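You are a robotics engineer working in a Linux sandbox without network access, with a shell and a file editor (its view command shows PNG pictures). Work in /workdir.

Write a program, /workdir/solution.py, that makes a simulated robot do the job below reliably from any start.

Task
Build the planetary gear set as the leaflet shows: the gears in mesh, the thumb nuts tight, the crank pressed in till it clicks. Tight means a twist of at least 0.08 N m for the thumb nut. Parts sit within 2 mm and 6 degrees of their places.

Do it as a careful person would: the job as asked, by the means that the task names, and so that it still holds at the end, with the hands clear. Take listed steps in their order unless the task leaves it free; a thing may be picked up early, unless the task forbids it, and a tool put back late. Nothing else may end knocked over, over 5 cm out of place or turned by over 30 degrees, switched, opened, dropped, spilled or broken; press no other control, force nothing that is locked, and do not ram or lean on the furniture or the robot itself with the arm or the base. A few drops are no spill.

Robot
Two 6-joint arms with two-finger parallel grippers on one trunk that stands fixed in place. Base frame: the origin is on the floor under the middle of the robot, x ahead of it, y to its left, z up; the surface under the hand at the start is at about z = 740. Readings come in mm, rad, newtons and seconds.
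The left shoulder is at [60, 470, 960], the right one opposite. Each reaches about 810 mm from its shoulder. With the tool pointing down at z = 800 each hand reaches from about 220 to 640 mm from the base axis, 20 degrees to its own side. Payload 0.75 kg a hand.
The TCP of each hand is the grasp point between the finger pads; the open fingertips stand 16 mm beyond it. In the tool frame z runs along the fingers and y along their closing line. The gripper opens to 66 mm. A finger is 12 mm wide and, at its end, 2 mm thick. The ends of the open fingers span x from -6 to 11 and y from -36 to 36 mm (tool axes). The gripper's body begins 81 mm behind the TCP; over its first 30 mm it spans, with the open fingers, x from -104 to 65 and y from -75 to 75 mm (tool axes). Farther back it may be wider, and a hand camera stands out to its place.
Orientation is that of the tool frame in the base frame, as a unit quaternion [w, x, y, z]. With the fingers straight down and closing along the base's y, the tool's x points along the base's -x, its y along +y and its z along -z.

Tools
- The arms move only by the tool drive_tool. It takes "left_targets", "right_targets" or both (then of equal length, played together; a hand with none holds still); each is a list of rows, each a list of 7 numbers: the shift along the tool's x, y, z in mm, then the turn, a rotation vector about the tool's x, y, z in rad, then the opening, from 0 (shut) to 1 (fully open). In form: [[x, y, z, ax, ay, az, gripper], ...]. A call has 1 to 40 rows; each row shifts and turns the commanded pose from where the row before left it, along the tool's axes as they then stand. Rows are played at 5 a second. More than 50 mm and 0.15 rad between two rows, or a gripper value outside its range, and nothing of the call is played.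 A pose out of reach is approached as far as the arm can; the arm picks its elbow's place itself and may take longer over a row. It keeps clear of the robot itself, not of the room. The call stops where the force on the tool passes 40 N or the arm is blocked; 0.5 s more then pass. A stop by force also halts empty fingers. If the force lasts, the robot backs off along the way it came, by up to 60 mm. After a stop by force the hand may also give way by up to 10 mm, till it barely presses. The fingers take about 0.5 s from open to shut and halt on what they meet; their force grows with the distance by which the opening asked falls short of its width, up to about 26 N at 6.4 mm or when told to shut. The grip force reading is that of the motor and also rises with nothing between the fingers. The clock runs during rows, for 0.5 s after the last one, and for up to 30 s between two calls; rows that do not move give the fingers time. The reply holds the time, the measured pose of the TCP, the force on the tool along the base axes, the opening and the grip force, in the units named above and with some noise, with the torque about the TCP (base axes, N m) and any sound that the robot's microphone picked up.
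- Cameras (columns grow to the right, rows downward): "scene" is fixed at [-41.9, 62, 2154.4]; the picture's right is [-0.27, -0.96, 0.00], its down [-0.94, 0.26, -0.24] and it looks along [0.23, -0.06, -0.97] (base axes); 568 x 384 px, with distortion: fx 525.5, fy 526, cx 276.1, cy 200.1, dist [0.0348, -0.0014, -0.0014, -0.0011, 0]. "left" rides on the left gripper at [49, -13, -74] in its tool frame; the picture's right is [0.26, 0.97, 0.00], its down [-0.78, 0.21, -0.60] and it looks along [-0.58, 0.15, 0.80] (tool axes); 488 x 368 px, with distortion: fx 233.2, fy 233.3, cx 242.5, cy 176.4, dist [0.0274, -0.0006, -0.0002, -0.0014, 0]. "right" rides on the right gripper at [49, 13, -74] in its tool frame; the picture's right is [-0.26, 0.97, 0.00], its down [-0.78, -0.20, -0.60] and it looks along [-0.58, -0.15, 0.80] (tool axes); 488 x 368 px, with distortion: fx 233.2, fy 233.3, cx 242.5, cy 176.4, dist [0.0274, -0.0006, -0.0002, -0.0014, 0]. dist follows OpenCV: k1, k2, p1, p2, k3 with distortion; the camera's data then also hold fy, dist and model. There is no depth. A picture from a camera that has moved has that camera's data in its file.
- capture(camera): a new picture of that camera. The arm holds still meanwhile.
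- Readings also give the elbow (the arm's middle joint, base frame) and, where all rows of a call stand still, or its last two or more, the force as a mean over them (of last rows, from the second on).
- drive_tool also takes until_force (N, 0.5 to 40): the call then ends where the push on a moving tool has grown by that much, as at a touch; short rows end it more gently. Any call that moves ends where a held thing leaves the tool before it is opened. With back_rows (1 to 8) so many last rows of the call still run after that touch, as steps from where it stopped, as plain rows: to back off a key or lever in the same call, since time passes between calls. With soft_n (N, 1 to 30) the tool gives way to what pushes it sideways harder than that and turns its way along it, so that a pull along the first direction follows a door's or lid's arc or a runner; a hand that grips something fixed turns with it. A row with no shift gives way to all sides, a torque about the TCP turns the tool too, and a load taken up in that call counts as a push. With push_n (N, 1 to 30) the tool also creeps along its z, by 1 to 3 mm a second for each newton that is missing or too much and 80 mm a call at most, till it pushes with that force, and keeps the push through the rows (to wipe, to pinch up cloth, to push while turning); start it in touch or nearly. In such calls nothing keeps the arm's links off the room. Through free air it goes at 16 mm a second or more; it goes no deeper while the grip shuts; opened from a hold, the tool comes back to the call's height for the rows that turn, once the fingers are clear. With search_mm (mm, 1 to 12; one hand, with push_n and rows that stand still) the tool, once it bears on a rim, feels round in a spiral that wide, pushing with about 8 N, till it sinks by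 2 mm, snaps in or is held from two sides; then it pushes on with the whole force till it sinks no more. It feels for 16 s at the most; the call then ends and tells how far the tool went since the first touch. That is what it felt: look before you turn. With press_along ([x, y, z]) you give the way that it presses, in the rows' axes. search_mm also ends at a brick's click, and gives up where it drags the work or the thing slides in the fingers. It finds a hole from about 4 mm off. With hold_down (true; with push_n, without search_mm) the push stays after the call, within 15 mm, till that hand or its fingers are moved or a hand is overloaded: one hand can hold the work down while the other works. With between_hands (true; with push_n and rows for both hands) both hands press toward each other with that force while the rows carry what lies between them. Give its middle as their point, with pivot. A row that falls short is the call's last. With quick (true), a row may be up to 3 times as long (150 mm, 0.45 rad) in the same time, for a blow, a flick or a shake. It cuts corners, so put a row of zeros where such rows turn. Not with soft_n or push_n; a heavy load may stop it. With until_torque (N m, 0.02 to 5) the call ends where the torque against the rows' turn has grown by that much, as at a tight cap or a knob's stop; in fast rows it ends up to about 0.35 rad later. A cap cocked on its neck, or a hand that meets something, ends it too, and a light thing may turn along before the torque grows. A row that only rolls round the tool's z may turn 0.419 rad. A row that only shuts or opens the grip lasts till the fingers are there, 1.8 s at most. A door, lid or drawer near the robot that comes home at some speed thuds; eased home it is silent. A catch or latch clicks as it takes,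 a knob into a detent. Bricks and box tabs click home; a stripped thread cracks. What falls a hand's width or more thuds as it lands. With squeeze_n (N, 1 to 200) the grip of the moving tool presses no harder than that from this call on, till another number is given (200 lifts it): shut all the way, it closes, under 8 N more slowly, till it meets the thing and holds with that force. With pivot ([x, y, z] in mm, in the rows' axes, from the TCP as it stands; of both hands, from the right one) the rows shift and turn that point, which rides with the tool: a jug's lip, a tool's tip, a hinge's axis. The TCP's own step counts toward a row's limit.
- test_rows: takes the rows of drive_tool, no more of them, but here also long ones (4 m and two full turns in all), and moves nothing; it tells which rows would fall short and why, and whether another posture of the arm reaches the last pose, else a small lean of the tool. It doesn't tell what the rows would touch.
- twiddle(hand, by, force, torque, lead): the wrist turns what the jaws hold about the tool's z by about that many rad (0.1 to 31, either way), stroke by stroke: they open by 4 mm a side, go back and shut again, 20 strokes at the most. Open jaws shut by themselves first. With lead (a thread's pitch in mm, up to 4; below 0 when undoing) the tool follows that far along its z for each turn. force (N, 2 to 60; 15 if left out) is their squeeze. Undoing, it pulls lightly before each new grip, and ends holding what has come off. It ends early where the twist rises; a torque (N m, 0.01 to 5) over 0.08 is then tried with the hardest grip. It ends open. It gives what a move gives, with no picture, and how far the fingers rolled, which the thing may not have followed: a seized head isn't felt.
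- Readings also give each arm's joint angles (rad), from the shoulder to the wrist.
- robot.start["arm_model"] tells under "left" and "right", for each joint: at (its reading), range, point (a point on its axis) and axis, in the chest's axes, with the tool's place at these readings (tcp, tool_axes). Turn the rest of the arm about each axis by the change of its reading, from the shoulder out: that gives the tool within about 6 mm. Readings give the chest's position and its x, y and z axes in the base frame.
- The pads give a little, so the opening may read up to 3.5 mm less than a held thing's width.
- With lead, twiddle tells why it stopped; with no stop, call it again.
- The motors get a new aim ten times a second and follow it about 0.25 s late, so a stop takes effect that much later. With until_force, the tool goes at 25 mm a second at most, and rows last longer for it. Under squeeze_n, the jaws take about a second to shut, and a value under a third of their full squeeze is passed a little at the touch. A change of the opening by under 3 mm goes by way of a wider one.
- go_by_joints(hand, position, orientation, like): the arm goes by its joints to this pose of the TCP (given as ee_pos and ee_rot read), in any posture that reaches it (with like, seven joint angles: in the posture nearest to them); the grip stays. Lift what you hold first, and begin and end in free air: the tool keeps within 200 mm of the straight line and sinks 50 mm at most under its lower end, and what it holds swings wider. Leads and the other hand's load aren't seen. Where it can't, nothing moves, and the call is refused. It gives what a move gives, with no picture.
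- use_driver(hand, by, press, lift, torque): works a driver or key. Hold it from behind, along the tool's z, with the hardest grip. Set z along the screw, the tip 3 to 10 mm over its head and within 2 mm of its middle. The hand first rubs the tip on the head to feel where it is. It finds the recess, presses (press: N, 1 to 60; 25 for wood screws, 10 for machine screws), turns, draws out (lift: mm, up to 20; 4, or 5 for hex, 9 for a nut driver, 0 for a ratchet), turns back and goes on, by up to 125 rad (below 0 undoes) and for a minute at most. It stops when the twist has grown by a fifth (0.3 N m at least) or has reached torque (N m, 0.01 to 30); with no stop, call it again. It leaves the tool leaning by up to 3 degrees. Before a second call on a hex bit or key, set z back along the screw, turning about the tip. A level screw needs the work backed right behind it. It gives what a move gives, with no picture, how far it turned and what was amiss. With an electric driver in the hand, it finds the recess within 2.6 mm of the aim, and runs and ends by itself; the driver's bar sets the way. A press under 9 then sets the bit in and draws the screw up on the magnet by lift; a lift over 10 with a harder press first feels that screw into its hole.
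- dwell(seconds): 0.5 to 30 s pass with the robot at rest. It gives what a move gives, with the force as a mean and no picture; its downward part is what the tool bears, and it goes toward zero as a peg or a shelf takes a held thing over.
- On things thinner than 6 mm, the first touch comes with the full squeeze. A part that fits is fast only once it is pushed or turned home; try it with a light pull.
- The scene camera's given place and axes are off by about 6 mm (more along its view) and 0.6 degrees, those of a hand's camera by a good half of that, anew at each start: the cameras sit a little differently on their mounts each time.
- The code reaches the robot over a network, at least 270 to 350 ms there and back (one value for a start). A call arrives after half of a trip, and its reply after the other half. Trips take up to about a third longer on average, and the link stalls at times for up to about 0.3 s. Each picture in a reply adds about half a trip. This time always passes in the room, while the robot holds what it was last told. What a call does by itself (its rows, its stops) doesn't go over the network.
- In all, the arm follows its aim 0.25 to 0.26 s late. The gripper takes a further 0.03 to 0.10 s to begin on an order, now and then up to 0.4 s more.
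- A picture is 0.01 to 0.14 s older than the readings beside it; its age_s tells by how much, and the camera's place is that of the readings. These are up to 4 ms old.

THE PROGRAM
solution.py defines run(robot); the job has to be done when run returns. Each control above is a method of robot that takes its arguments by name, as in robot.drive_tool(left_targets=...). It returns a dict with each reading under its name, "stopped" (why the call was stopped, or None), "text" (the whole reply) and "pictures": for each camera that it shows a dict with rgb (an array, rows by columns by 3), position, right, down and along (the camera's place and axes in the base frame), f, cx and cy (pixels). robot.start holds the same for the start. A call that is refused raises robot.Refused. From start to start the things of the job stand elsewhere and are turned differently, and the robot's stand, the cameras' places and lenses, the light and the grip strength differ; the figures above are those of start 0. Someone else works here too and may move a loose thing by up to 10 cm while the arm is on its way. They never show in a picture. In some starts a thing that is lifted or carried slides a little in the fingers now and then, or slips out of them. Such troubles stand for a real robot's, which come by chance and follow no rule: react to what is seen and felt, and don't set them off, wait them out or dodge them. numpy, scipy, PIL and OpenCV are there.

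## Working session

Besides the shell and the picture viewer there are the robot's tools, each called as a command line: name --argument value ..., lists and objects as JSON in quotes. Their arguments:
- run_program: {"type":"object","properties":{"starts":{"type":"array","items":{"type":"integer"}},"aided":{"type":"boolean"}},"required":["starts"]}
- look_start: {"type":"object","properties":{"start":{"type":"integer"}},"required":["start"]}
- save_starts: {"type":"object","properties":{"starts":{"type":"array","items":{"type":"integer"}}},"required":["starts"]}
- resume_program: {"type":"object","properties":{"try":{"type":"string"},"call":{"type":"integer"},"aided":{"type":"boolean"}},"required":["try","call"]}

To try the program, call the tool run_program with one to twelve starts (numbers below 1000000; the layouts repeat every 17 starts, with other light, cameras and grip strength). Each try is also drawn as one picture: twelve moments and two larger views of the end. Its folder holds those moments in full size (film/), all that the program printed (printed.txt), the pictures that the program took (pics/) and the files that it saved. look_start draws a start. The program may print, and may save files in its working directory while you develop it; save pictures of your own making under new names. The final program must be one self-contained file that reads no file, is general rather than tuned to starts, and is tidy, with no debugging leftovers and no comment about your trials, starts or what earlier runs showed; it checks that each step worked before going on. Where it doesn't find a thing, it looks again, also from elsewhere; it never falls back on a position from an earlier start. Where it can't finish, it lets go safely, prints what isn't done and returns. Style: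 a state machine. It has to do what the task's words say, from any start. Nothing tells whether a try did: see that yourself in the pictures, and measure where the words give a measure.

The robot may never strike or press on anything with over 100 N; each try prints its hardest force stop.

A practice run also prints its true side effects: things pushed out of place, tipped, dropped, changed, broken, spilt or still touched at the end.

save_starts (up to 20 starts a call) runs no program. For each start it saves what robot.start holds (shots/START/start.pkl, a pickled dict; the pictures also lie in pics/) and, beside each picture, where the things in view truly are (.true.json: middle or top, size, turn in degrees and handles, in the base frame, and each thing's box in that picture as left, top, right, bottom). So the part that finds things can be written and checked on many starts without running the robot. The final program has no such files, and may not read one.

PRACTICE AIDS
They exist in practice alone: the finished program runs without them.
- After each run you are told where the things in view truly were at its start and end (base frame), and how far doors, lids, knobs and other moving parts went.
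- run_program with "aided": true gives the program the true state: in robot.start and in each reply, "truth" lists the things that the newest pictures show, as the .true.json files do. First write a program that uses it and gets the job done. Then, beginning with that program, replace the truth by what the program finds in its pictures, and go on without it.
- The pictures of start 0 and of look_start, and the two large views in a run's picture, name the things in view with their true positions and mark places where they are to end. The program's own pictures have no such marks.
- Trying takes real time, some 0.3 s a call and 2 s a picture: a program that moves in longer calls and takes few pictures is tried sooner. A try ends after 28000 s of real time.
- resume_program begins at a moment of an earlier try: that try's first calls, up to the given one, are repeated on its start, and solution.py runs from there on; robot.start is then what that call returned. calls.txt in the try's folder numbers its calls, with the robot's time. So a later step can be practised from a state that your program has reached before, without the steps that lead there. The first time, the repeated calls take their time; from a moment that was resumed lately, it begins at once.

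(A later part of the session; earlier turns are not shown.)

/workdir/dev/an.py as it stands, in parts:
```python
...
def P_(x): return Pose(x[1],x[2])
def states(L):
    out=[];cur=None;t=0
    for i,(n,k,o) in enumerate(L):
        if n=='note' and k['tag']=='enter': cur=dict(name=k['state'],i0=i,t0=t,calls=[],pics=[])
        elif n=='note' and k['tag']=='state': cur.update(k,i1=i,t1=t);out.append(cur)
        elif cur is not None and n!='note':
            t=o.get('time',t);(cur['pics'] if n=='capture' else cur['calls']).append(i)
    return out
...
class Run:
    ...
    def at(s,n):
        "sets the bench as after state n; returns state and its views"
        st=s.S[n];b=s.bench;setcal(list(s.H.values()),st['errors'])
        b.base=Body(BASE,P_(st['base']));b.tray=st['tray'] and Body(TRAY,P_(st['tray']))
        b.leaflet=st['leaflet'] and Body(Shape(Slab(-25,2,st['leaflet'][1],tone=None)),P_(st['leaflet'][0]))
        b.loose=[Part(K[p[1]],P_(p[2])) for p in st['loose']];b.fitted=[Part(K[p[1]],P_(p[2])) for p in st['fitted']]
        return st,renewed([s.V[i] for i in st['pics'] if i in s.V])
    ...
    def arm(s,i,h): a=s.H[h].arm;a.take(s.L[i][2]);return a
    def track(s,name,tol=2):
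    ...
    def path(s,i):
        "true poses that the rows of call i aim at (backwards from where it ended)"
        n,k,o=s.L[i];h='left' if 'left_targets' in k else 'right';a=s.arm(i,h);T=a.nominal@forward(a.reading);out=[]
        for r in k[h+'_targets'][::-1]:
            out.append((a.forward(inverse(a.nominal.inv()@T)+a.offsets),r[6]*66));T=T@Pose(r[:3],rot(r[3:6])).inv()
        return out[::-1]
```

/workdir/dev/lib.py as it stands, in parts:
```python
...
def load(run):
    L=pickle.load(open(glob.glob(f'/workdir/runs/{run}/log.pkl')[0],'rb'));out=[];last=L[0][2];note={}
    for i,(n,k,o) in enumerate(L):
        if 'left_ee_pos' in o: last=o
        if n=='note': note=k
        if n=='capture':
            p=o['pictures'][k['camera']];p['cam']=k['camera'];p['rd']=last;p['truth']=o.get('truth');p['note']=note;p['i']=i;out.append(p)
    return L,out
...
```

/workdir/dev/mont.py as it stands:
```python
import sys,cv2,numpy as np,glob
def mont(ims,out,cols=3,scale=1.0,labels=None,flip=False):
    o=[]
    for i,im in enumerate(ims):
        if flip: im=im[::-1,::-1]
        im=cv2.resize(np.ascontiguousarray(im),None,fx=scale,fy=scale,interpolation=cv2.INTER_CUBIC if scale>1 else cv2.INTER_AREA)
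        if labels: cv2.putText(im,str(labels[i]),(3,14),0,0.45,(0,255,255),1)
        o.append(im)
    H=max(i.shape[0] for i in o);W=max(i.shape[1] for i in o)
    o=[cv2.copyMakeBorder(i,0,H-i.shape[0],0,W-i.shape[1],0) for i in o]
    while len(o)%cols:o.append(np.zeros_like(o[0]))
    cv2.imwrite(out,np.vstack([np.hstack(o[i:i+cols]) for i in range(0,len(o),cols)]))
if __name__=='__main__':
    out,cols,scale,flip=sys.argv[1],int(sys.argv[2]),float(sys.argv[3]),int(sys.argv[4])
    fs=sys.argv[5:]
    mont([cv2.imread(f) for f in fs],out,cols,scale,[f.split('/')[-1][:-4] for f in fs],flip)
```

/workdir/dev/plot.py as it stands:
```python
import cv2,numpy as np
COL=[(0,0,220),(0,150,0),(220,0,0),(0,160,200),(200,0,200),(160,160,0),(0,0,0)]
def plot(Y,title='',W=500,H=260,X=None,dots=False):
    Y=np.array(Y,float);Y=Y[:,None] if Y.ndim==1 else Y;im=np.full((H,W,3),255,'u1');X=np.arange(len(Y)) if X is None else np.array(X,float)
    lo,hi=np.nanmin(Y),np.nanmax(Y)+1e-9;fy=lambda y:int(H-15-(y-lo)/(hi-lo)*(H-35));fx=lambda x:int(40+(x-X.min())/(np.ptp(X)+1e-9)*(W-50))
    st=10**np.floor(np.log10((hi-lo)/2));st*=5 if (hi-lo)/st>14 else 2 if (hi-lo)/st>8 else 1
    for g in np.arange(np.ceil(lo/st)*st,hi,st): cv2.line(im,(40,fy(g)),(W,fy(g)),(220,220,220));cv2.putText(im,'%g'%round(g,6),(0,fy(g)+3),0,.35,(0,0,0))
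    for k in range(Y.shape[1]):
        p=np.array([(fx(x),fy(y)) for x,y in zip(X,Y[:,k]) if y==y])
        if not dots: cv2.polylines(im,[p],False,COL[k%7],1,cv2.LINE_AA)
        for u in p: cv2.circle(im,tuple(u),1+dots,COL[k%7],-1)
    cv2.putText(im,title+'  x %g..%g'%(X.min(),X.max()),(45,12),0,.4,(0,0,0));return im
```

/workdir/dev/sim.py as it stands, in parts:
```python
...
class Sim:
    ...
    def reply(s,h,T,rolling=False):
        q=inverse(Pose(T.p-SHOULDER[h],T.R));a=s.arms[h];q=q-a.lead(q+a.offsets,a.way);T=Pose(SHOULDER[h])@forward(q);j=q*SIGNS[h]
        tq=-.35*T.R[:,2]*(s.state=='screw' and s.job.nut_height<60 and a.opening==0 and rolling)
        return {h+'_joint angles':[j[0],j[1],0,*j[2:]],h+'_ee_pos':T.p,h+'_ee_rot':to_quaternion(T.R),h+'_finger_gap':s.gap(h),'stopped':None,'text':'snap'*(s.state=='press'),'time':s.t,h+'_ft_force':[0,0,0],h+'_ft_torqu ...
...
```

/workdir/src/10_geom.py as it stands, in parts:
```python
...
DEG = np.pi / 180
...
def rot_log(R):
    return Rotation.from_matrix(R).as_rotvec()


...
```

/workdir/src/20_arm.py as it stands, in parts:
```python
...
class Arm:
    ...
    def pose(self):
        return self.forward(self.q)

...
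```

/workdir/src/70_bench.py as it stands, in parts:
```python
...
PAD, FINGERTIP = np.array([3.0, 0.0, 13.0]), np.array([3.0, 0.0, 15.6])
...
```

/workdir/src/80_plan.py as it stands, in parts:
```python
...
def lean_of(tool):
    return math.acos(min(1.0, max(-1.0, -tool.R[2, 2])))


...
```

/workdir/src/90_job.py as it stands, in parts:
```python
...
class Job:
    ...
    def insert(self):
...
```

```bash
cd /workdir && cat src/70_bench.py src/50_parts.py; cat dev/an.py dev/brief.py dev/build.sh dev/harness.py dev/rec.py
```

```text
# ---------------------------------------------------------------- the bench

def box_points(low, high, spacing):
    """Points on the faces of a box."""
    axes = [np.linspace(a, b, int((b - a) / spacing) + 2) for a, b in zip(low, high)]
    points = np.stack(np.meshgrid(*axes), -1).reshape(-1, len(low))
    return points[((points == low) | (points == high)).any(1)]


def finger_points():
    rings, z = [], FINGER[0, 0]
    while z > FINGER[-1, 0]:
        x0, x1, y0, y1 = (np.interp(-z, -FINGER[:, 0], FINGER[:, k]) for k in range(1, 5))
        spacing = 3 + 0.04 * (FINGER[0, 0] - z)
        rings += [[x, y, z] for x, y in box_points((x0, y0), (x1, y1), spacing)]
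        z -= spacing
    return np.array(rings)


FINGER_POINTS = finger_points()
GRIPPER_POINTS = np.vstack([box_points((-104, -75, -111), (65, 75, -81), 13), box_points((25, -38, -81), (65, 38, -68), 13),
                            box_points((-25, -75, -81), (25, 75, -75), 13), box_points((-70, -45, -240), (70, 45, -130), 30)])
PAD, FINGERTIP = np.array([3.0, 0.0, 13.0]), np.array([3.0, 0.0, 15.6])
TRUNK = Body(Shape(Slab(800, 835, np.array([[-100, -600], [183, -600], [183, 600], [-100, 600]]), tone=None),
                   *[Slab(835, top, circle(r, at), tone=None) for at in SHOULDER.values() for r, top in ((110, 850), (70, 1000))]),
             Pose())


def fingers(gap):
    one = FINGER_POINTS + [0, gap / 2, 0]
    return np.vstack([one, one * [1, -1, 1]])


class Part(Body):
    def __init__(self, kind, pose):
        super().__init__(kind.shape, pose)
        self.kind = kind


class Assembly:
    """The base and the parts on it as one shape."""

    middle, size = BASE.middle, BASE.size

    def __init__(self, bench):
        self.parts = [Part(part.kind, bench.base.pose.inv() @ part.pose) for part in bench.fitted]
        unsteady = CRANK if any(part.kind is PLANET for part in self.parts) else RING
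        self.guides = [Body(part.kind.guide, part.pose) for part in self.parts if part.kind is not unsteady]

    def hides(self, points, eye):
        return np.any([member.hides(points, eye) for member in [BASE, *self.parts]], 0)

    def edges(self, eye):
        return np.vstack([member.edges(eye) for member in [BASE, *self.guides]])


class Bench:
    """What is known to lie where."""

    def __init__(self):
        self.base = self.tray = self.leaflet = None
        self.loose, self.fitted = [], []

    def bodies(self, without=None):
        everything = [TRUNK, self.base, self.tray, self.leaflet, *self.loose, *self.fitted]
        return [body for body in everything if body is not None and body is not without]

    def missing(self, kind):
        return sum(step.kind is kind for step in STEPS) - sum(part.kind is kind for part in self.loose + self.fitted)

    def put_base(self, pose):
        change, self.base.pose = pose @ self.base.pose.inv(), pose
        for part in self.fitted:
            part.pose = change @ part.pose

    def under(self, spot, kind):
        """The point on which a part would stand at a spot."""
        height = 0.0
        if self.tray is not None:
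            local = self.tray.pose.inv()(spot)[:2]
            if kind is BEARING and norm(TRAY_PEGS[:, :2] - local).min() < 15:
                height = PEG_TOP
            elif TRAY.slabs[0].flat_distance(local) < 0:
                height = TRAY_TOP
        return np.array([spot[0], spot[1], TABLE + height])

    def lying_on(self, part):
        """A loose part of another kind that would be lifted along with this one, or None."""
        lifted = np.vstack([part.pose(part.shape.skin) + z * UP for z in (6, 12, 18)])
        return next((other for other in self.loose if other.kind is not part.kind and other.distance(lifted).min() < 0), None)

    def room(self, points, without=None, enough=12.0):
        """The least distance between points and anything on the bench, up to `enough`."""
        least = min(enough, points[:, 2].min() - TABLE + 2)
        for body in self.bodies(without):
            near = norm(points - body.middle) < body.shape.size + least
            if near.any():
                least = min(least, body.distance(points[near]).min())
        return least

    def clearance(self, tool, gap, without=None):
        return min(self.room(tool(fingers(gap)), without), self.room(tool(GRIPPER_POINTS), without, 18) - 6)


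class Hand:
    """An arm with its camera and its load, moving clear of what is on the bench."""

    def __init__(self, robot, side, bench):
        self.arm, self.side, self.bench = Arm(robot, side), side, bench
        self.eye = Eye(self.arm)
        self.sign = np.sign(SHOULDER[side][1])
        self.load = self.hold = None
        self.other = None
        self.parked = False

    def clearance(self, tool, gap):
        least = self.bench.clearance(tool, gap)
        return min(least, self.bench.room((tool @ self.hold)(self.load.shape.skin))) if self.load else least

    def route(self, goal, gap):
        """Joint angles that lead up, across at the lowest clear height, and down to the goal."""
        arm, start = self.arm, self.arm.pose
        for height in np.arange(min(start.p[2], goal.p[2]), 1060, 15):
            ends = [arm.within_reach(pose.moved(UP * max(0, height - pose.p[2]))) for pose in (start, goal)]
            first, last = (arm.inverse(pose) for pose in ends)
            fine = [arm.forward(q) for q in np.linspace(first, last, 9)]
            change = np.array([difference(a, b) for a, b in zip(fine, fine[1:])])
            count = int(8 * max(norm(change[:, :3]).max() / 44, norm(change[:, 3:]).max() / 0.135)) + 1
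            across = [arm.forward(q) for q in np.linspace(first, last, 3 * count + 1)]
            across = [arm.within_reach(pose.moved(UP * (z - pose.p[2])))
                      for pose, z in zip(across, np.linspace(ends[0].p[2], ends[1].p[2], len(across)))]
            if all(self.clearance(pose, max(gap, arm.gap)) > 11 for pose in across):
                break
        up = arm.line(start, ends[0], 110) if ends[0].p[2] > start.p[2] + 1 else []
        down = arm.line(ends[1], goal, 110) if ends[1].p[2] > goal.p[2] + 1 else []
        return up + up[-1:], [arm.inverse(pose) for pose in across[3::3]] + [last] * bool(down) + down

    def travel(self, goal, gap=None):
        """Goes to a pose through free air, with the other arm out of the way."""
        self.other.park()
        self.parked = False
        self.go(goal, gap)

    def go(self, goal, gap=None):
        gap = self.arm.opening if gap is None else gap
        up, onward = self.route(goal, gap)
        self.arm.follow(up + onward, gap, gentle=True, keep=len(up) + 2 * bool(up))
        if not self.arm.aim_known:
            self.arm.synchronise()

    def park(self):
        if not self.parked:
            self.go(Pose([270, self.sign * 500, 980], tool_axes(0)))
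            self.arm.synchronise()
            self.parked = True

    def viewpoint(self, point, distance, yaw=0.0, lean=0.0, side=0.0):
        """A tool pose whose camera sees a point just short of the fingertips; yaw counts from straight out."""
        out = heading(point - SHOULDER[self.side])
        R = rot(polar(side * DEG, out)) @ tool_axes(out + yaw * DEG, lean * DEG)
        return self.arm.within_reach(Pose(point - R @ [49 - 0.41 * distance, 0, 0.91 * distance - 74], R))

    def vantages(self, body):
        """Clear tool poses that show a body from the side, the best first."""
        def worth(tool):
            view = View(self.arm.robot.start["pictures"][self.side], tool @ self.eye.mount, tool, FULL_GAP)
            return visible_share(view, body, self.bench.bodies(body)) * norm(unit(view.camera.p - body.middle)[:2])

        tools = [self.viewpoint(body.middle, 175, yaw, lean) for yaw in range(-120, 121, 40) for lean in (8, 22)]
        return sorted((tool for tool in tools if self.clearance(tool, FULL_GAP) > 10), key=worth, reverse=True)

    def look(self, tool=None, gap=FULL_GAP):
        if tool is not None:
            self.travel(tool, gap)
        return self.eye.look()


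# ---------------------------------------------------------------- the gear set

STUDS = polar(30, np.arange(3) * 120 * DEG)
PINS = polar(65.5, (60 + np.arange(3) * 120) * DEG)
CENTRE = np.zeros((1, 3))
STUD_TOP, PIN_TOP, PLATE_TOP = 70.7, 39.5, 16.0

BASE = Shape(
    Slab(0.3, PLATE_TOP, circle(81.85), tone=DARK),
    *[Slab(PLATE_TOP, STUD_TOP, circle(3.6, s), tone=None) for s in STUDS],
    *[Slab(58.5, 69.6, circle(4, s), tone=BRIGHT) for s in STUDS],
    *[Slab(PLATE_TOP, 38.5, circle(4, p), tone=None) for p in PINS],
    marks=[rim(circle(11.2), PLATE_TOP, DARK), *[rim(circle(6, s), 17.9, BRIGHT) for s in STUDS],
           *[rim(circle(3.87, p), 38.5, BRIGHT) for p in PINS]],
    creases=0)

TRAY_TOP, PEG_TOP = 6.0, 13.0
TRAY_PEGS = np.array([[-48.5, y, PEG_TOP] for y in (-67.5, -22.5, 22.5, 67.5)])
TRAY = Shape(
    Slab(0, TRAY_TOP, np.array([[-71.5, -89], [71.5, -89], [71.5, 89], [-71.5, 89]]), tone=DARK),
    *[Slab(TRAY_TOP, PEG_TOP, circle(3, peg), tone=None) for peg in TRAY_PEGS],
    *[Slab(TRAY_TOP, 11, circle(2, (0.5, y)), tone=None) for y in TRAY_PEGS[1:, 1]],
    Slab(TRAY_TOP, 18, circle(11, (0.5, -67.5)), tone=None),
    Slab(TRAY_TOP, 29, circle(11, (53, 40.5)), tone=None),
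    Slab(TRAY_TOP, 52, circle(4, (53, -1.5)), tone=None),
    marks=[rim(circle(4.3, (0.5, -67.5)), 18, DARK), rim(circle(5.2, (53, 40.5)), 29, DARK)],
    creases=0)


def hue_test(hue, width):
    return lambda h, s, v: (np.abs(wrap(h - hue, 360)) < width) & (s > 0.33) & (s * v > 0.05)


Grip = namedtuple("Grip", "point width cost axes", defaults=[0, np.eye(3)])
PROPPED = [rot_x(a * DEG) @ rot_z(b * DEG) for a in range(40, 141, 25) for b in range(0, 360, 30)]


class Kind:
    """A sort of part. Its frame has z up, as assembled, and the origin under its axis.

    colour: test on hue, saturation and value, taken relative to the table
    period: the turn about z, in degrees, after which it looks the same (0: round)
    rests:  the directions in which gravity points when it lies still; the first `usual` ones are tried first
    grips:  each a point that the fingertips pinch, the width there, a cost and axes whose x is the closing line
    teeth:  whether its second slab has teeth, whose edges the `guide` shape leaves out
    """

    def __init__(self, name, shape, colour, period, rests, grips, coloured=True, usual=1, teeth=False):
        self.name, self.shape, self.colour, self.coloured = name, shape, colour, coloured
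        self.guide = Shape(shape.slabs[0], shape.slabs[1].plain(), *shape.slabs[2:], marks=[shape.marks]) if teeth else shape
        self.period, self.grips, self.usual = period * DEG, [Grip(*grip) for grip in grips], usual
        self.rests = [Rotation.align_vectors([-UP], [unit(down)])[0].as_matrix() for down in rests]

    def lying(self, spot, R):
        """Its pose when it lies turned by R with its middle over a spot."""
        middle = R @ self.shape.middle
        return Pose(spot - [middle[0], middle[1], (self.shape.skin @ R[2]).min()], R)

    def places(self, spot, R):
        return [self.lying(spot, rot_z(yaw) @ R) for yaw in TURNS]

    def rest_like(self, pose):
        return max(self.rests, key=lambda R: R[2] @ pose.R[2])

    def poses(self, spot, unusual=False):
        """The ways in which it may lie at a spot."""
        for R in self.rests + PROPPED * (self is CRANK) if unusual else self.rests[:self.usual]:
            period = self.period if abs(R[2, 2]) > 0.99 else 2 * np.pi
            for yaw in np.linspace(0, period, max(4, round(period / (15 * DEG))) if period else 1, endpoint=False):
                yield self.lying(spot, rot_z(yaw) @ R)


UPRIGHT, INVERTED, ON_SIDE = (0, 0, -1), (0, 0, 1), (0, 1, 0)

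BEARING = Kind(
    "ball bearing",
    Shape(Slab(0, 6.5, circle(11), circle(4), tone=None), creases=0,
          marks=[rim(circle(11), 6.6, COLOURED), rim(circle(8.96), 7, DARK), rim(circle(6), 6.6, BRIGHT)]),
    lambda h, s, v: s < 0.4, 0, [UPRIGHT, ON_SIDE], [((0, 0, 4), 22), ((0, 0, 5.6), 22, 1.2)], coloured=False)
RING = Kind(
    "ring gear",
    Shape(Slab(0, 13.8, circle(56.3), circle(50.8)), Slab(1.2, 12, circle(53), toothed(48, (50.8, 2), (47, 0.75)))),
    hue_test(224, 20), 7.5, [UPRIGHT], [((51.4, 0, 6), 9.3)], teeth=True)
ROLLER = Kind(
    "guide roller",
    Shape(Slab(0, 11.9, circle(9), circle(4.3)), Slab(11.9, 20.9, circle(13.55), circle(4.3))),
    hue_test(123, 35), 0, [UPRIGHT, ON_SIDE, INVERTED, (0, 1, -0.38)], [((0, 0, 16.3), 27)])
PLANET = Kind(
    "planet gear",
    Shape(Slab(0, 1.55, circle(15), circle(11), tone=None),
          Slab(1.55, 11.6, toothed(18, (15.55, 1.02), (17.6, 1.4), (19.62, 0.48)), circle(11)),
          Slab(7.75, 23.1, circle(14), circle(7.14))),
    hue_test(50, 14), 20, [UPRIGHT, ON_SIDE, INVERTED, (0, 1, 0.48)], [((0, 0, 17.5), 28), ((0, 0, 19), 28, 1.2)], teeth=True)
SUN = Kind(
    "sun gear",
    Shape(Slab(0, 6, circle(3.9)), Slab(7.85, 17.5, toothed(12, (9.4, 1.07), (11.6, 1.33), (13.54, 0.41))),
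          Slab(6, 35, circle(9)), Slab(35, 46.8, circle(9), circle(5.13))),
    hue_test(1, 13), 30, [UPRIGHT, (0, 1, 0.15), INVERTED], [((0, 0, 38), 18), ((0, 0, 42), 18, 1.2)], teeth=True)
SLEEVE = Kind(
    "spacer sleeve", Shape(Slab(0, 25.6, circle(6.5), circle(4.17)), marks=[rim(circle(4.17), 25.4, DARK)]),
    lambda h, s, v: (s < 0.25) & (v > 0.55), 0, [UPRIGHT, ON_SIDE], [((0, 0, 21.5), 13)], coloured=False)
SPIDER = Kind(
    "spider plate",
    Shape(Slab(0, 8.9, circle(18), circle(9.5)),
          *[Slab(0, 8.9, hull(circle(9, (30, 0)), [(12, 9), (12, -9)]) @ rot_z(-heading(s))[:2, :2], circle(4.4, s))
            for s in STUDS]),
    hue_test(25, 11), 120, [UPRIGHT], [((10.5, 0, 6), 57)])
NUT = Kind(
    "thumb nut",
    Shape(Slab(0, 2.2, circle(8), tone=None), Slab(2.2, 14, toothed(12, (11.27, 2.6), (11.94, 1)), tone=DARK),
          marks=[rim(circle(5.78), 14, BRIGHT)], creases=0),
    lambda h, s, v: (v < 0.75) & (s < 0.33) | hue_test(38, 15)(h, s, v), 30, [UPRIGHT, ON_SIDE], [((0, 0, 7), 23.8)],
    coloured=False, teeth=True)
CRANK = Kind(
    "crank",
    Shape(Slab(0, 1.4, circle(3.3)), Slab(1.4, 12, circle(4.7)), Slab(12, 32, circle(7.8)),
          Slab(32, 42, hull(circle(10.9), circle(8, (42, 0)))),
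          Slab(42, 60, circle(7, (42, 0))), Slab(60, 61.9, circle(5, (42, 0)))),
    hue_test(274, 25), 360, [(0.09, 1, 0), (0.09, -1, 0), (-0.38, 0, 0.92), (0.56, 0, -0.83)],
    [((21, 0, 37), 10, 0.5, rot_y(np.pi / 2)),
     *[(point, width, cost + bool(a), rot_z(a * DEG)) for point, width, cost in [((42, 0, 53), 14, 0), ((0, 0, 22), 15.6, 1.2)]
       for a in (0, -25, 25, 90)]], usual=4)

KINDS = [RING, PLANET, ROLLER, SUN, SPIDER, CRANK, NUT, BEARING, SLEEVE]

# The leaflet's steps, with the heights at which a part first meets its place, is let go and is home.
Step = namedtuple("Step", "kind site entry depth seat")
STEPS = [Step(kind, site, *heights) for kind, sites, *heights in [
    (BEARING, STUDS, STUD_TOP, 18, 18),
    (BEARING, CENTRE, PLATE_TOP, 15.4, 11),
    (RING, CENTRE, 20, 17.7, 16.2),
    (ROLLER, PINS, PIN_TOP, 19.3, 19.3),
    (PLANET, STUDS, 30.5, 17.8, 17.8),
    (SUN, CENTRE, 25, 11.8, 11.8),
    (SLEEVE, STUDS, STUD_TOP, 25.5, 25),
    (SPIDER, CENTRE, STUD_TOP, 50.7, 50.7),
    (NUT, STUDS, STUD_TOP, 67, 59.7),
    (CRANK, CENTRE, 58.8, 49.3, 47.8)] for site in sites]
"summary of a run's log: python dev/an.py 010_start0 [from_state_index]"
import sys; sys.path.insert(0,'dev')
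from lib import *
def P_(x): return Pose(x[1],x[2])
def states(L):
    out=[];cur=None;t=0
    for i,(n,k,o) in enumerate(L):
        if n=='note' and k['tag']=='enter': cur=dict(name=k['state'],i0=i,t0=t,calls=[],pics=[])
        elif n=='note' and k['tag']=='state': cur.update(k,i1=i,t1=t);out.append(cur)
        elif cur is not None and n!='note':
            t=o.get('time',t);(cur['pics'] if n=='capture' else cur['calls']).append(i)
    return out
def callno(L,i): return sum(n not in('note','start') for n,k,o in L[:i+1])
SH={'ball bearing':'bea','ring gear':'rin','guide roller':'rol','planet gear':'pla','sun gear':'sun','spacer sleeve':'sle','spider plate':'spi','thumb nut':'nut','crank':'cra'}
if __name__=='__main__':
  for run in sys.argv[1:]:
    L,P=load(run);S=states(L);print('==',run)
    line=''
    for n,s in enumerate(S):
        j=s['job'];nm=s['name'];h=j['hand'];last=L[s['calls'][-1]][2] if s['calls'] else {}
        x=''
        if nm in('choose','plan_clearing','slide_base','survey'):
            print(line);line='#%d t%d c%d '%(n,s['t0'],callno(L,s['i0']))+(SH[j['part'][1]]+' ' if j['part'] and nm!='slide_base' else '')
        if nm=='approach': x='%s %.2f'%(h[0],j['seen'][0])
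        if nm=='grasp': x='g%.1f'%last[h+'_finger_gap']
        if nm=='sight':
            e,lo,fi=j['load_fits'];d=difference(P_(lo[1]),P_(e));x='q%.2f/%.2f d%s %s b%.2f'%(lo[2],fi[2],d[:3].round(1),(d[3:]/DEG).round(1),j['base_fit'][2])
        if nm in('insert','screw'): x='p%d w%d h%.1f'%(j.get('pecks',0),j['wiggles'],j.get('reached',0))
        if s['t1']-s['t0']>.3 or x: line+='%s(%.0f%s) '%(nm[:5],s['t1']-s['t0'],' '+x if x else '')
        elif nm not in('choose','make_room'): line+=nm+' '
    print(line)
K={k.name:k for k in KINDS}
class Run:
    def __init__(s,run):
        s.L,s.H,s.bench,V=restore(run);s.S=states(s.L);s.V={v.picture['i']:v for v in V};s.name=run
    def at(s,n):
        "sets the bench as after state n; returns state and its views"
        st=s.S[n];b=s.bench;setcal(list(s.H.values()),st['errors'])
        b.base=Body(BASE,P_(st['base']));b.tray=st['tray'] and Body(TRAY,P_(st['tray']))
        b.leaflet=st['leaflet'] and Body(Shape(Slab(-25,2,st['leaflet'][1],tone=None)),P_(st['leaflet'][0]))
        b.loose=[Part(K[p[1]],P_(p[2])) for p in st['loose']];b.fitted=[Part(K[p[1]],P_(p[2])) for p in st['fitted']]
        return st,renewed([s.V[i] for i in st['pics'] if i in s.V])
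    def find(s,name,kind=None): return [n for n,st in enumerate(s.S) if st['name']==name and (kind is None or st['job']['part'] and SH[st['job']['part'][1]] in kind)]
    def arm(s,i,h): a=s.H[h].arm;a.take(s.L[i][2]);return a
    def track(s,name,tol=2):
        "prints when the truth of a named thing changes"
        seen=[]
        for i,(n,k,o) in enumerate(s.L):
            for t in o.get('truth') or ():
                if name in t['name']:
                    c=np.array(t['centre']);st=max([m for m,x in enumerate(s.S) if x['i0']<=i] or [-1])
                    old=[x for x in seen if norm(c-x[0])<tol]
                    if old: old[0][2]=st
                    else: seen.append([c,st,st])
        print(name,*['%s#%d-%d'%(c.round(1),a,b) for c,a,b in seen])
    def job(s,n):
        st,V=s.at(n);r=Fake();r.start=s.L[0][2];j=Job(r);j.bench=s.bench;j.hands=list(s.H.values());j.tabletop=[x['tabletop'] for x in s.S if x['tabletop'] is not None][0]
        j.todo=STEPS[sum(x['name']=='tick_off' for x in s.S[:n+1]):];return j
    def path(s,i):
        "true poses that the rows of call i aim at (backwards from where it ended)"
        n,k,o=s.L[i];h='left' if 'left_targets' in k else 'right';a=s.arm(i,h);T=a.nominal@forward(a.reading);out=[]
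        for r in k[h+'_targets'][::-1]:
            out.append((a.forward(inverse(a.nominal.inv()@T)+a.offsets),r[6]*66));T=T@Pose(r[:3],rot(r[3:6])).inv()
        return out[::-1]
"one line per run; run:a-b lists states a..b with events"
import sys; sys.path.insert(0,'dev')
from an import *
def evs(s):
    o=[];E=s['ev'];g=lambda n:[e[1] for e in E if e[0]==n]
    if g('locate') and s['name']=='approach': o.append('loc'+','.join('%.2f'%x[0] for x in g('locate')))
    if g('load') and s['name'] in('sight','set_down'): o.append('load%.2f'%max(x[2] for x in g('load')))
    if g('base'): o.append('b'+','.join('%.2f'%x[2] for x in g('base')[:9]))
    if g('match_on_site'): x=max(g('match_on_site'),key=lambda m:m[0]);o.append('site%.2f@%.1f'%(x[0],x[1][1][2]-s['base'][1][2]-s['step'][0][4]))
    if g('lower'): o.append('peck%d rock%d h%.1f'%(len(g('lower')),len(g('rock')),g('height')[-1]-s['step'][0][3]))
    if g('stroke'): o.append('str'+''.join(str(int(x)) for x in g('stroke'))+' t'+''.join(str(int(x)) for x in g('tighten'))+' nut%.1f'%s['job']['nut_height'])
    return ' '.join(o)
USUAL='survey calibrate take_stock make_room choose approach grasp carry sight insert release inspect tick_off start_nut plan_relay plan_clearing'.split()
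if __name__=='__main__':
 for a in sys.argv[1:]:
    run=a.split(':')[0];L,P=load(run);S=states(L);o=[]
    if ':' in a:
        i,k=map(int,a.split(':')[1].split('-'))
        for n,s in list(enumerate(S))[i:k+1]: o.append('\n'*(s['name']=='choose')+'%d:%s(%s%.0fs%s)'%(n,s['name'],(SH[s['job']['part'][1]]+' '+s['job']['hand'][0]+' ' if s['name']=='choose' and s['job']['part'] else ''),s['t1']-s['t0'],' '+evs(s) if evs(s) else ''))
        print(run,*o);continue
    for n,s in enumerate(S):
        j=s['job'];nm=s['name'];g=lambda k:[e[1] for e in s['ev'] if e[0]==k]
        if nm=='insert' and g('lower'):
            d=g('height')[-1]-s['step'][0][3];p,w=len(g('lower'))-1,len(g('rock'));o.append(SH[j['part'][1]][:2]+('P%d'%p)*(p>0)+('w%d'%w)*(w>0)+('%+.0f'%d)*int(abs(d)>2)+('#%d'%n)*(p>0 or w>1))
        elif nm=='approach' and S[n-1]['name']=='grasp' or nm=='carry' and S[n-1]['name']!='grasp': o.append('RE'+nm+'#%d'%n)
        elif nm=='screw': o.append('N%d%s'%(len(g('stroke')),'' if j['felt_home'] else '!#%d'%n))
        elif nm=='set_down': o.append(SH[j['part'][1]][:2]+'>')
        elif nm not in USUAL: o.append(nm[:10].upper()+'#%d'%n)
    print(run,*o,'t%.0f'%S[-1]['t1'],L[-1][1].get('text','')[-200:])
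#!/bin/bash
# dev build; optional arg: file with a tweak() override
cd /workdir && cat src/*.py dev/rec.py dev/harness.py $1 > solution.py && python solution.py && wc -l solution.py


def _plain(x):
    if isinstance(x,Pose): return ('pose',x.p.copy(),x.R.copy())
    if isinstance(x,Part): return ('part',x.kind.name,_plain(x.pose))
    if isinstance(x,Fit): return ('fit',_plain(x.pose),x.quality,x.support)
    if isinstance(x,Hand): return x.side
    if isinstance(x,Kind): return x.name
    if isinstance(x,(list,tuple)): return [_plain(y) for y in x]
    if isinstance(x,(int,float,str,bool,np.generic,type(None))) or isinstance(x,np.ndarray) and x.size<200: return x
_ev=[]
def _spy(f,name):
    def g(*a,**k):
        o=f(*a,**k);_ev.append((name,_plain(o)));return o
    return g
_Fit=Fit.__init__
def _fit(s,view,body,*a,**k):
    _Fit(s,view,body,*a,**k)
    if isinstance(body.shape,Assembly): _ev.append(('base',_plain(s)))
    elif len(a)==5 or 'pivot' in k: _ev.append(('load',_plain(s)))
Fit.__init__=_fit;locate=_spy(locate,'locate');Arm.rock=_spy(Arm.rock,'rock')
for _n in 'lower','stroke','match_on_site','height': setattr(Job,_n,_spy(getattr(Job,_n),_n))
class DevJob(Job):
    def enter(s,state):
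        t0=time.process_time();s.robot.note('enter',state=state.__name__);del _ev[:];step=_plain(s.todo[:1])
        if max(h.arm.reply.get('time',0) for h in s.hands)>LIMIT[0] or time.time()-s.t0>LIMIT[1]: print('TIME UP');return
        try: return Job.enter(s,state)
        finally:
            b=s.bench;d={k:_plain(v) for k,v in vars(s).items() if k not in('views','todo','resting_places')}
            s.robot.note('state',state=state.__name__,cpu=time.process_time()-t0,job=d,step=step,relay=bool(s.resting_places),loose=_plain(b.loose),fitted=_plain(b.fitted),ev=_ev[-200:],
                base=b.base and _plain(b.base.pose),tray=b.tray and _plain(b.tray.pose),leaflet=b.leaflet and (_plain(b.leaflet.pose),b.leaflet.shape.slabs[0].loops[0]),errors=s.calibration.errors.copy(),hold=s.hand and _plain(s.hand.hold),
                tabletop=s.tabletop if state.__name__=='take_stock' else None)
LIMIT=[2400,6000]
def run(robot):
    r=Rec(robot);prepare(r)
    try:
        j=DevJob(r);j.t0=time.time();tweak(j,robot);j.run();after(j)
    except Exception as e: r.note("crash",text=traceback.format_exc());print("CRASH",repr(e)[:80])
    finally: r.save()
def tweak(j,robot): pass
def prepare(r): pass
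def after(j): pass


import pickle, time, traceback
class Rec:
    def __init__(s, robot):
        s._r = robot; s.start = robot.start; s.Refused = robot.Refused; s.log = [('start', {}, robot.start)]
    def __getattr__(s, name):
        def f(**k):
            t0 = time.time(); o = getattr(s._r, name)(**k); o['wall'] = (t0, time.time()); s.log.append((name, k, o)); return o
        return f
    def note(s, tag, **k): s.log.append(('note', dict(tag=tag, **k), {}))
    def save(s): pickle.dump(s.log, open('log.pkl', 'wb'))
```

```bash
cd /workdir && cat > dev/t_gr.py <<'E'
import sys; sys.path.insert(0,'dev')
from an import *
for a in sys.argv[1:]:
    run,ns=a.split(':');L,P=load(run);S=states(L)
    for n in map(int,ns.split(',')):
        s=S[n];h=s['job']['hand'];print(run,n,s['name'],s['job']['part'][1],h,'plan',s['job']['plan'][4:],)
        for i in s['calls'][-3:]:
            k,o=L[i][1:];print('   rows',len(k[h+'_targets']),[round(r[6]*66,1) for r in k[h+'_targets']][-3:],'gap',o[h+'_finger_gap'],'F',o[h+'_grip_force'],'t',o['time'],o['stopped'])
E
python dev/t_gr.py 018_start38:92,123,127 018_start50:217; python dev/brief.py 018_start38:88-100 018_start38:120-135 018_start50:210-225; cat src/60_eye.py
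```

```text
018_start38 92 grasp guide roller left plan [27, 39]
   rows 1 [39.0] gap 38.6 F 0.1 t 564.6 None
   rows 3 [39.0, 0.0, 0.0] gap 0.0 F 25.9 t 566.2 None
   rows 3 [0.0, 39.0, 39.0] gap 39.0 F 0.1 t 567.9 None
018_start38 123 grasp planet gear left plan [28, 40]
   rows 1 [40.0] gap 40.6 F 0.0 t 718.5 None
   rows 3 [40.0, 0.0, 0.0] gap 28.9 F 33.4 t 720.1 None
   rows 3 [0.0, 40.0, 40.0] gap 39.8 F 0.0 t 721.7 None
018_start38 127 grasp planet gear left plan [28, 40]
   rows 1 [40.0] gap 39.8 F 0.0 t 737.6 None
   rows 3 [40.0, 0.0, 0.0] gap 35.9 F 33.5 t 739.2 None
   rows 3 [0.0, 40.0, 40.0] gap 39.8 F 0.1 t 740.8 None
018_start50 217 grasp crank left plan [15.6, 21.6]
   rows 1 [21.6] gap 21.3 F 0.1 t 1522.6 None
   rows 3 [21.6, 0.0, 0.0] gap 0.0 F 20.8 t 1524.2 None
   rows 3 [0.0, 21.6, 21.6] gap 21.9 F 0.1 t 1525.9 None
018_start38 88:inspect(3s b0.86 site0.85@-0.3) 89:tick_off(0s) 
90:choose(rol l 0s) 91:approach(10s loc0.84) 92:grasp(14s) 93:look_around(3s) 
94:choose(rol l 0s) 95:approach(3s loc0.85) 96:grasp(10s) 97:carry(4s) 98:sight(0s load0.76 b0.81) 99:insert(18s peck1 rock0 h1.0) 100:release(2s)
018_start38 120:tick_off(0s) 
121:choose(pla l 0s) 122:approach(12s loc0.75) 123:grasp(17s) 124:look_around(3s) 
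125:choose(pla l 0s) 126:approach(4s loc0.76) 127:grasp(12s) 128:look_around(4s) 
129:choose(pla l 0s) 130:approach(4s loc0.81) 131:grasp(12s) 132:carry(6s) 133:sight(0s load0.70 b0.72) 134:insert(12s peck1 rock1 h-0.2) 135:release(2s)
018_start50 210:start_nut(0s) 211:screw(120s b0.62,0.59,0.64,0.61,0.61,0.61 str0000001 t nut59.5) 212:inspect(2s b0.75 site1.00@0.0) 213:tick_off(0s) 
214:choose(cra l 0s) 215:plan_relay(0s) 216:approach(34s loc0.86) 217:grasp(10s) 218:look_around(6s) 
219:choose(cra l 0s) 220:approach(7s loc0.83) 221:grasp(13s) 222:carry(10s) 223:sight(0s load0.84 b0.85) 224:insert(16s peck1 rock0 h0.9) 225:release(2s)


# ---------------------------------------------------------------- hand cameras and their calibration

def finger_edges(gap):
    lines = [((-1.88, 0, 15.62), (-16.44, 4.01, -25), (-1, -1, 0)), ((-1.88, 0, 15.62), (7.88, 0, 15.62), (0, -1, 1)),
             ((7.88, 2, 15.62), (13.86, 14.92, -14), (1, 0, 1))]
    return Shape(marks=[straight(*(np.array(line) + [[0, gap / 2, 0]] * np.array([[1], [1], [0]])) * [1, side, 1], DARK)
                        for line in lines for side in (1, -1)])


class Eye:
    """The camera on one hand."""

    def __init__(self, arm):
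        self.arm = arm
        self.stated = self.mount = arm.pose.inv() @ camera_pose(arm.robot.start["pictures"][arm.side])

    def tool(self, picture):
        return self.arm.forward(picture["reading"] + self.arm.offsets)

    def view(self, picture):
        tool = self.tool(picture)
        return View(picture, tool @ self.mount, tool, picture["gap"])

    def look(self):
        arm = self.arm
        picture = arm.robot.capture(camera=arm.side)["pictures"][arm.side]
        return self.view(dict(picture, eye=self, reading=arm.reading, gap=arm.gap))


def renewed(views):
    """The same pictures under the latest calibration."""
    return [view.picture["eye"].view(view.picture) for view in views]


class Calibration:
    """Finds joint offsets and the mounts of arms and cameras from things on the table and from the fingers."""

    SPREAD = np.r_[np.array([0.8, 0.5, 0.6, 2, 1.8, 2.5]) * DEG, 3, 3, 3, np.full(3, 0.3 * DEG), 5, 2, 2, np.full(2, 0.25 * DEG)]

    def __init__(self, eyes):
        self.eyes = eyes
        self.errors = np.zeros(2 * len(self.SPREAD))
        self.stands = np.zeros((0, 3))
        self.sightings = []

    def stand(self, index):
        x, y, yaw = self.stands[index]
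        return Pose([x, y, TABLE], rot_z(yaw))

    def new_stand(self, pose):
        """Registers a thing that stands still on the table."""
        self.stands = np.vstack([self.stands, [pose.p[0], pose.p[1], heading(pose.R[:, 0])]])
        return len(self.stands) - 1

    def record(self, view, fit, pivot, stand, doubt=0):
        spread = np.linalg.inv(fit.information + firmness(50, 30)) + np.linalg.inv(firmness(0.15, 0.08)) + doubt
        self.sightings.append((view.picture, view.camera.inv() @ fit.pose @ Pose(pivot), Pose(pivot),
                               np.linalg.cholesky(np.linalg.inv(spread)).T, stand))

    def add_base(self, view, stand):
        """Uses a picture if the base is found in it."""
        first = all(sighting[-1] != stand for sighting in self.sightings)
        seen = sum(s[0]["eye"] is view.picture["eye"] and s[-1] is not None for s in self.sightings)
        turns = range(0, 120, 6) if first else (-6, -3, 0, 3, 6) if seen < 3 else (0,)
        guesses = search(view, BASE, [self.stand(stand) @ Pose(R=rot_z(a * DEG)) for a in turns], 50 if seen < 3 else 20)
        fits = [Fit(view, Body(BASE, pose), firmness(15, 5), windows=(12, 8, 5, 3, 2, 1.5)) for pose in guesses]
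        fit = max(fits, key=lambda f: f.support, default=None)
        if fit is None or fit.quality < 0.6 or fit.support < 100:
            return False
        if first:
            self.stands[stand, 2] = heading(fit.pose.R[:, 0])
        self.record(view, fit, BASE.middle, stand)
        tips = Fit(View(view.picture, view.camera), Body(finger_edges(view.gap), view.tool), firmness(3, 0.4),
                   windows=(25, 15, 8, 4, 2, 1.5) if seen < 2 else (6, 3, 2, 1.5), pivot=np.zeros(3))
        if tips.quality > 0.75:
            self.record(view, tips, np.zeros(3), None)
        self.solve()
        return True

    def add_landmark(self, body, views):
        """Uses the direction, and nothing else, in which a small upright thing shows in the views."""
        prior = firmness(3, (0.1, 0.1, 3))
        fits = [(view, Fit(view, body, prior, windows=(4, 2, 1.5))) for view in views]
        fits = [(view, fit) for view, fit in fits if fit.quality > 0.55]
        if len(fits) > 1:
            stand = self.new_stand(body.pose)
            for view, fit in fits:
                ray = np.r_[unit(body.middle - view.camera.p), 0, 0, 0]
                fit.information += firmness(50, 0.1)
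                self.record(view, fit, body.shape.middle, stand, 100 * np.outer(ray, ray) + np.diag([0, 0, 0, 1, 1, 1]))

    def misfit(self, values):
        self.errors, self.stands = values[:len(self.errors)].copy(), values[len(self.errors):].reshape(-1, 3).copy()
        for eye, own in zip(self.eyes, self.errors.reshape(2, -1) * self.SPREAD):
            eye.arm.offsets, eye.mount = own[:6], eye.stated.turned(rot(own[9:12]), eye.stated.p).moved(own[6:9])
            eye.arm.shoulder = eye.arm.nominal @ Pose(own[12:15], rot([*own[15:], 0]))
        seen, expected = [], []
        tools = {id(picture): picture for picture, *_ in self.sightings}
        tools = {key: picture["eye"].tool(picture) for key, picture in tools.items()}
        for picture, in_camera, pivot, _, stand in self.sightings:
            seen.append(tools[id(picture)] @ picture["eye"].mount @ in_camera)
            expected.append((tools[id(picture)] if stand is None else self.stand(stand)) @ pivot)
        misses = np.c_[[a.p - b.p for a, b in zip(seen, expected)], rot_log([a.R @ b.R.T for a, b in zip(seen, expected)])]
        misses = np.einsum("nij,nj->ni", [sighting[3] for sighting in self.sightings], misses)
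        return np.r_[self.errors, (misses / (1 + norm(misses)[:, None] ** 2 / 25) ** 0.25).ravel(), self.stands.ravel() * 1e-6]

    def solve(self):
        start = np.r_[self.errors, self.stands.ravel()]
        self.misfit(least_squares(self.misfit, start, method="lm", ftol=1e-3, x_scale="jac").x)
```

```bash
cd /workdir && cat dev/lib.py | head -80; cat > /tmp/a.py <<'E'
import sys; sys.path.insert(0,'dev')
from an import *
R=Run('018_start38')
R.track('roller');R.track('planet')
for n in (91,92,122,123,126,127,130,131):
    st,V=R.at(n);h=st['job']['hand']
    print(n,st['name'],P_(st['job']['part'][2]).p.round(1),(rot_log(P_(st['job']['part'][2]).R)/DEG).round(1))
    if st['name']=='grasp':
        for i in st['calls']:
            a=R.arm(i,h);print('    ',a.pose(PAD).round(1),'lean %.0f'%(lean_of(a.pose)/DEG),a.gap,a.reply[h+'_ft_force'])
R=Run('018_start50');R.track('crank')
E
python /tmp/a.py
```

```text
import os,glob,pickle,sys,time
_d=os.path.dirname(os.path.abspath(__file__))
for _f in sorted(glob.glob(_d+'/../src/*.py')): exec(compile(open(_f).read(),_f,'exec'))
from mont import mont
np.set_printoptions(precision=2,suppress=True,linewidth=200)
def load(run):
    L=pickle.load(open(glob.glob(f'/workdir/runs/{run}/log.pkl')[0],'rb'));out=[];last=L[0][2];note={}
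    for i,(n,k,o) in enumerate(L):
        if 'left_ee_pos' in o: last=o
        if n=='note': note=k
        if n=='capture':
            p=o['pictures'][k['camera']];p['cam']=k['camera'];p['rd']=last;p['truth']=o.get('truth');p['note']=note;p['i']=i;out.append(p)
    return L,out
def bgr(p,flip=True,gam=1.):
    im=p['rgb'][...,::-1]
    if gam!=1: im=(255*(im/255.)**gam).astype('u1')
    return np.ascontiguousarray(im[::-1,::-1] if flip else im)
def show(v,bodies,others=(),size=300,crop=True,gam=.7,label=None,zoom=1.25):
    b=bodies[0];im=bgr(v.picture,False,gam)
    if crop:
        c=v.project(b.middle);hw=max(12,np.abs(v.project(b.pose(b.shape.skin))-c).max()*zoom);k=size/2/hw;W=H=size
    else: k=size/im.shape[1];c=np.array(im.shape[1::-1])/2;W,H=size,int(im.shape[0]*k)
    f=-1 if v.tool is not None or im.shape[1]==488 else 1
    M=np.array([[f*k,0,W/2-f*k*c[0]],[0,f*k,H/2-f*k*c[1]]]);im=cv2.warpAffine(im,M,(W,H),flags=cv2.INTER_CUBIC)
    for b in bodies:
        rows,px,ac=v.outline(b,[x for x in [*bodies,*others] if x is not b])
        for u,r in zip(px,rows): cv2.circle(im,tuple(np.round(M@[*u,1]).astype(int)),1 if crop else 0,(0,255,0) if r[9]>0 else (255,0,255) if r[9]<0 else (255,255,0),-1)
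    if label: cv2.putText(im,label,(2,12),0,.4,(0,0,0),3);cv2.putText(im,label,(2,12),0,.4,(0,255,255),1)
    return im
from plot import plot
class Fake:
    def capture(s,camera): return {'pictures':{camera:s.p}}
def restore(run):
    "uncalibrated hands, and views of the run's pictures"
    L,P=load(run);r=Fake();r.start=L[0][2];bench=Bench();H={h:Hand(r,h,bench) for h in SHOULDER};H['left'].other,H['right'].other=H['right'],H['left']
    V=[]
    for p in P:
        if p['cam']!='scene': h=H[p['cam']];h.arm.take(p['rd']);r.p=p;V.append(h.eye.look())
    return L,H,bench,V
def truths(L,upto=None):
    T={}
    for n,k,o in L[:upto]:
        for t in o.get('truth') or (): T[t['name'],tuple(np.round(np.array(t['centre'])/8).astype(int))]=t
    return list(T.values())
def setcal(hands,err):
    for h,own in zip(hands,err.reshape(2,-1)*Calibration.SPREAD):
        eye=h.eye;eye.arm.offsets,eye.mount=own[:6],eye.stated.turned(rot(own[9:12]),eye.stated.p).moved(own[6:9]);eye.arm.shoulder=eye.arm.nominal@Pose(own[12:15],rot([*own[15:],0]))
roller [314. 105. 750.]#-1-83 [ 340. -101.  750.]#-1-6 [286. 219. 750.]#-1-91 [ 347. -166.  768.]#7-8 [ 346. -166.  754.]#8-8 [ 347. -165.  751.]#8-74 [326. -58. 799.]#75-76 [326. -57. 793.]#77-77 [327. -56. 788.]#77-77 [327. -56. 783.]#77-77 [327. -56. 778.]#77-77 [327. -56. 776.]#77-77 [326. -57. 772.]#77-77 [326. -57. 770.]#77-230 [436. -87. 800.]#84-85 [435. -87. 794.]#86-86 [434. -89. 792.]#86-86 [436. -89. 793.]#86-86 [436. -88. 789.]#86-86 [435. -89. 784.]#86-86 [436. -89. 780.]#86-86 [436. -89. 776.]#86-86 [436. -89. 773.]#86-86 [436. -89. 770.]#86-210 [342. 194. 750.]#92-96 [408.  23. 799.]#97-98 [407.  21. 791.]#99-99 [409.  21. 793.]#99-99 [410.  21. 797.]#99-99 [410.  20. 789.]#99-99 [409.  21. 782.]#99-99 [409.  21. 778.]#99-99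 [408.  21. 772.]#99-99 [408.  21. 770.]#100-210 [435. -91. 770.]#210-230 [410.  20. 770.]#210-230
planet [611.  10. 751.]#-1-123 [ 432. -364.  751.]#-1-114 [ 454. -440.  751.]#-1-105 [365. -17. 828.]#106-107 [368. -19. 785.]#108-108 [368. -21. 784.]#108-108 [370. -20. 786.]#108-108 [369. -20. 781.]#108-108 [369. -21. 776.]#108-108 [369. -20. 771.]#108-210 [369. -20. 769.]#109-230 [382. -70. 830.]#115-116 [381. -69. 784.]#117-117 [382. -70. 780.]#117-117 [382. -69. 776.]#117-117 [382. -71. 770.]#117-230 [609.   9. 751.]#123-131 [420. -36. 828.]#132-133 [420. -36. 785.]#134-134 [419. -34. 782.]#134-134 [419. -34. 770.]#134-230 [420. -36. 769.]#210-210
91 approach [282.1 220.5 740. ] [   0.5    0.2 -135. ]
92 grasp [282.1 220.5 740. ] [   0.5    0.2 -135. ]
     [283.2 219.3 757.1] lean 1 38.6 [1.2, -0.5, 3.8]
     [283.1 219.3 757. ] lean 1 38.6 [1.5, 0.0, 2.6]
     [283.  219.5 756.8] lean 1 38.6 [0.5, 0.0, 2.7]
     [283.  219.6 756.7] lean 1 38.6 [-0.6, 0.6, 2.9]
     [282.8 219.7 756.6] lean 1 38.6 [0.3, 0.1, 3.0]
     [283.  219.5 756.4] lean 1 38.6 [0.2, -0.7, 2.5]
     [283.1 219.5 756.5] lean 0 38.6 [-3.6, 4.3, 3.1]
     [282.6 219.6 756.6] lean 0 38.6 [3.2, -4.7, -5.5]
     [281.9 219.9 756.9] lean 0 0.0 [-3.1, 3.2, -0.4]
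     [282.7 218.6 757.1] lean 0 39.0 [-1.8, 0.7, -0.1]
122 approach [606.4  14.3 739.9] [   0.     0.  -124.7]
123 grasp [606.4  14.3 739.9] [   0.     0.  -124.7]
     [606.1  15.4 755.7] lean 40 40.6 [-11.4, 11.7, 2.9]
     [606.  15. 756.] lean 40 40.6 [6.3, -5.4, -4.6]
     [607.5  14.  759.8] lean 40 40.6 [12.9, -12.7, -7.2]
     [604.5  15.7 754.5] lean 39 40.6 [-0.9, 0.0, 1.3]
     [604.9  15.7 756. ] lean 39 40.6 [-12.3, 11.0, 4.2]
     [605.   15.6 756. ] lean 39 40.6 [-12.5, 10.9, 3.6]
     [605.1  15.6 756.1] lean 39 40.6 [-12.2, 9.7, 4.1]
     [605.5  14.9 756. ] lean 40 40.6 [-12.7, 10.2, 3.8]
     [605.2  14.6 755.6] lean 40 40.6 [15.2, -13.2, -6.3]
     [605.1  14.7 756.2] lean 40 40.6 [3.8, -2.0, -4.4]
     [606.1  14.6 756.9] lean 40 40.6 [-11.3, 10.5, 3.3]
     [606.8  14.3 756.5] lean 40 28.9 [12.9, -10.1, 0.3]
     [606.2  13.8 756.6] lean 40 39.8 [1.2, -3.4, -1.0]
126 approach [603.8  13.5 739.9] [   0.2    0.1 -145.1]
127 grasp [603.8  13.5 739.9] [   0.2    0.1 -145.1]
     [604.5  13.1 756.8] lean 40 39.8 [-7.9, 5.5, 3.3]
     [603.8  12.7 755.6] lean 40 39.8 [11.1, -9.5, -5.2]
     [604.   13.7 755.7] lean 40 39.8 [8.2, -7.5, -5.1]
     [603.7  13.4 755.7] lean 40 39.8 [12.8, -8.2, -5.3]
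     [603.   13.5 755.7] lean 40 39.8 [15.0, -10.7, -6.0]
     [603.5  14.  755.9] lean 40 39.8 [6.4, -4.6, -5.4]
     [603.8  14.3 754.2] lean 40 35.9 [11.4, -8.7, -0.9]
     [604.   15.2 753.6] lean 40 39.8 [4.2, -2.9, -2.6]
130 approach [604.3  13.6 739.9] [   0.1    0.2 -126. ]
131 grasp [604.3  13.6 739.9] [   0.1    0.2 -126. ]
     [603.1  12.9 756.7] lean 40 39.8 [-12.4, 10.8, 4.5]
     [604.6  14.5 756.6] lean 40 39.8 [-7.6, 6.5, 3.0]
     [604.9  13.2 758.2] lean 40 39.8 [13.6, -11.0, -5.3]
     [602.8  12.5 756.8] lean 40 39.8 [12.2, -12.0, -5.3]
     [603.4  14.5 755.8] lean 40 39.8 [-6.6, 6.3, 2.7]
     [603.6  14.7 755.8] lean 40 39.8 [-10.0, 9.1, 2.8]
     [604.4  14.9 756.7] lean 40 39.8 [-9.5, 9.3, 3.8]
     [604.   14.3 756.6] lean 40 39.8 [-12.5, 10.0, 4.0]
     [604.1  13.3 758.1] lean 40 26.5 [4.8, -5.9, -0.3]
crank
```

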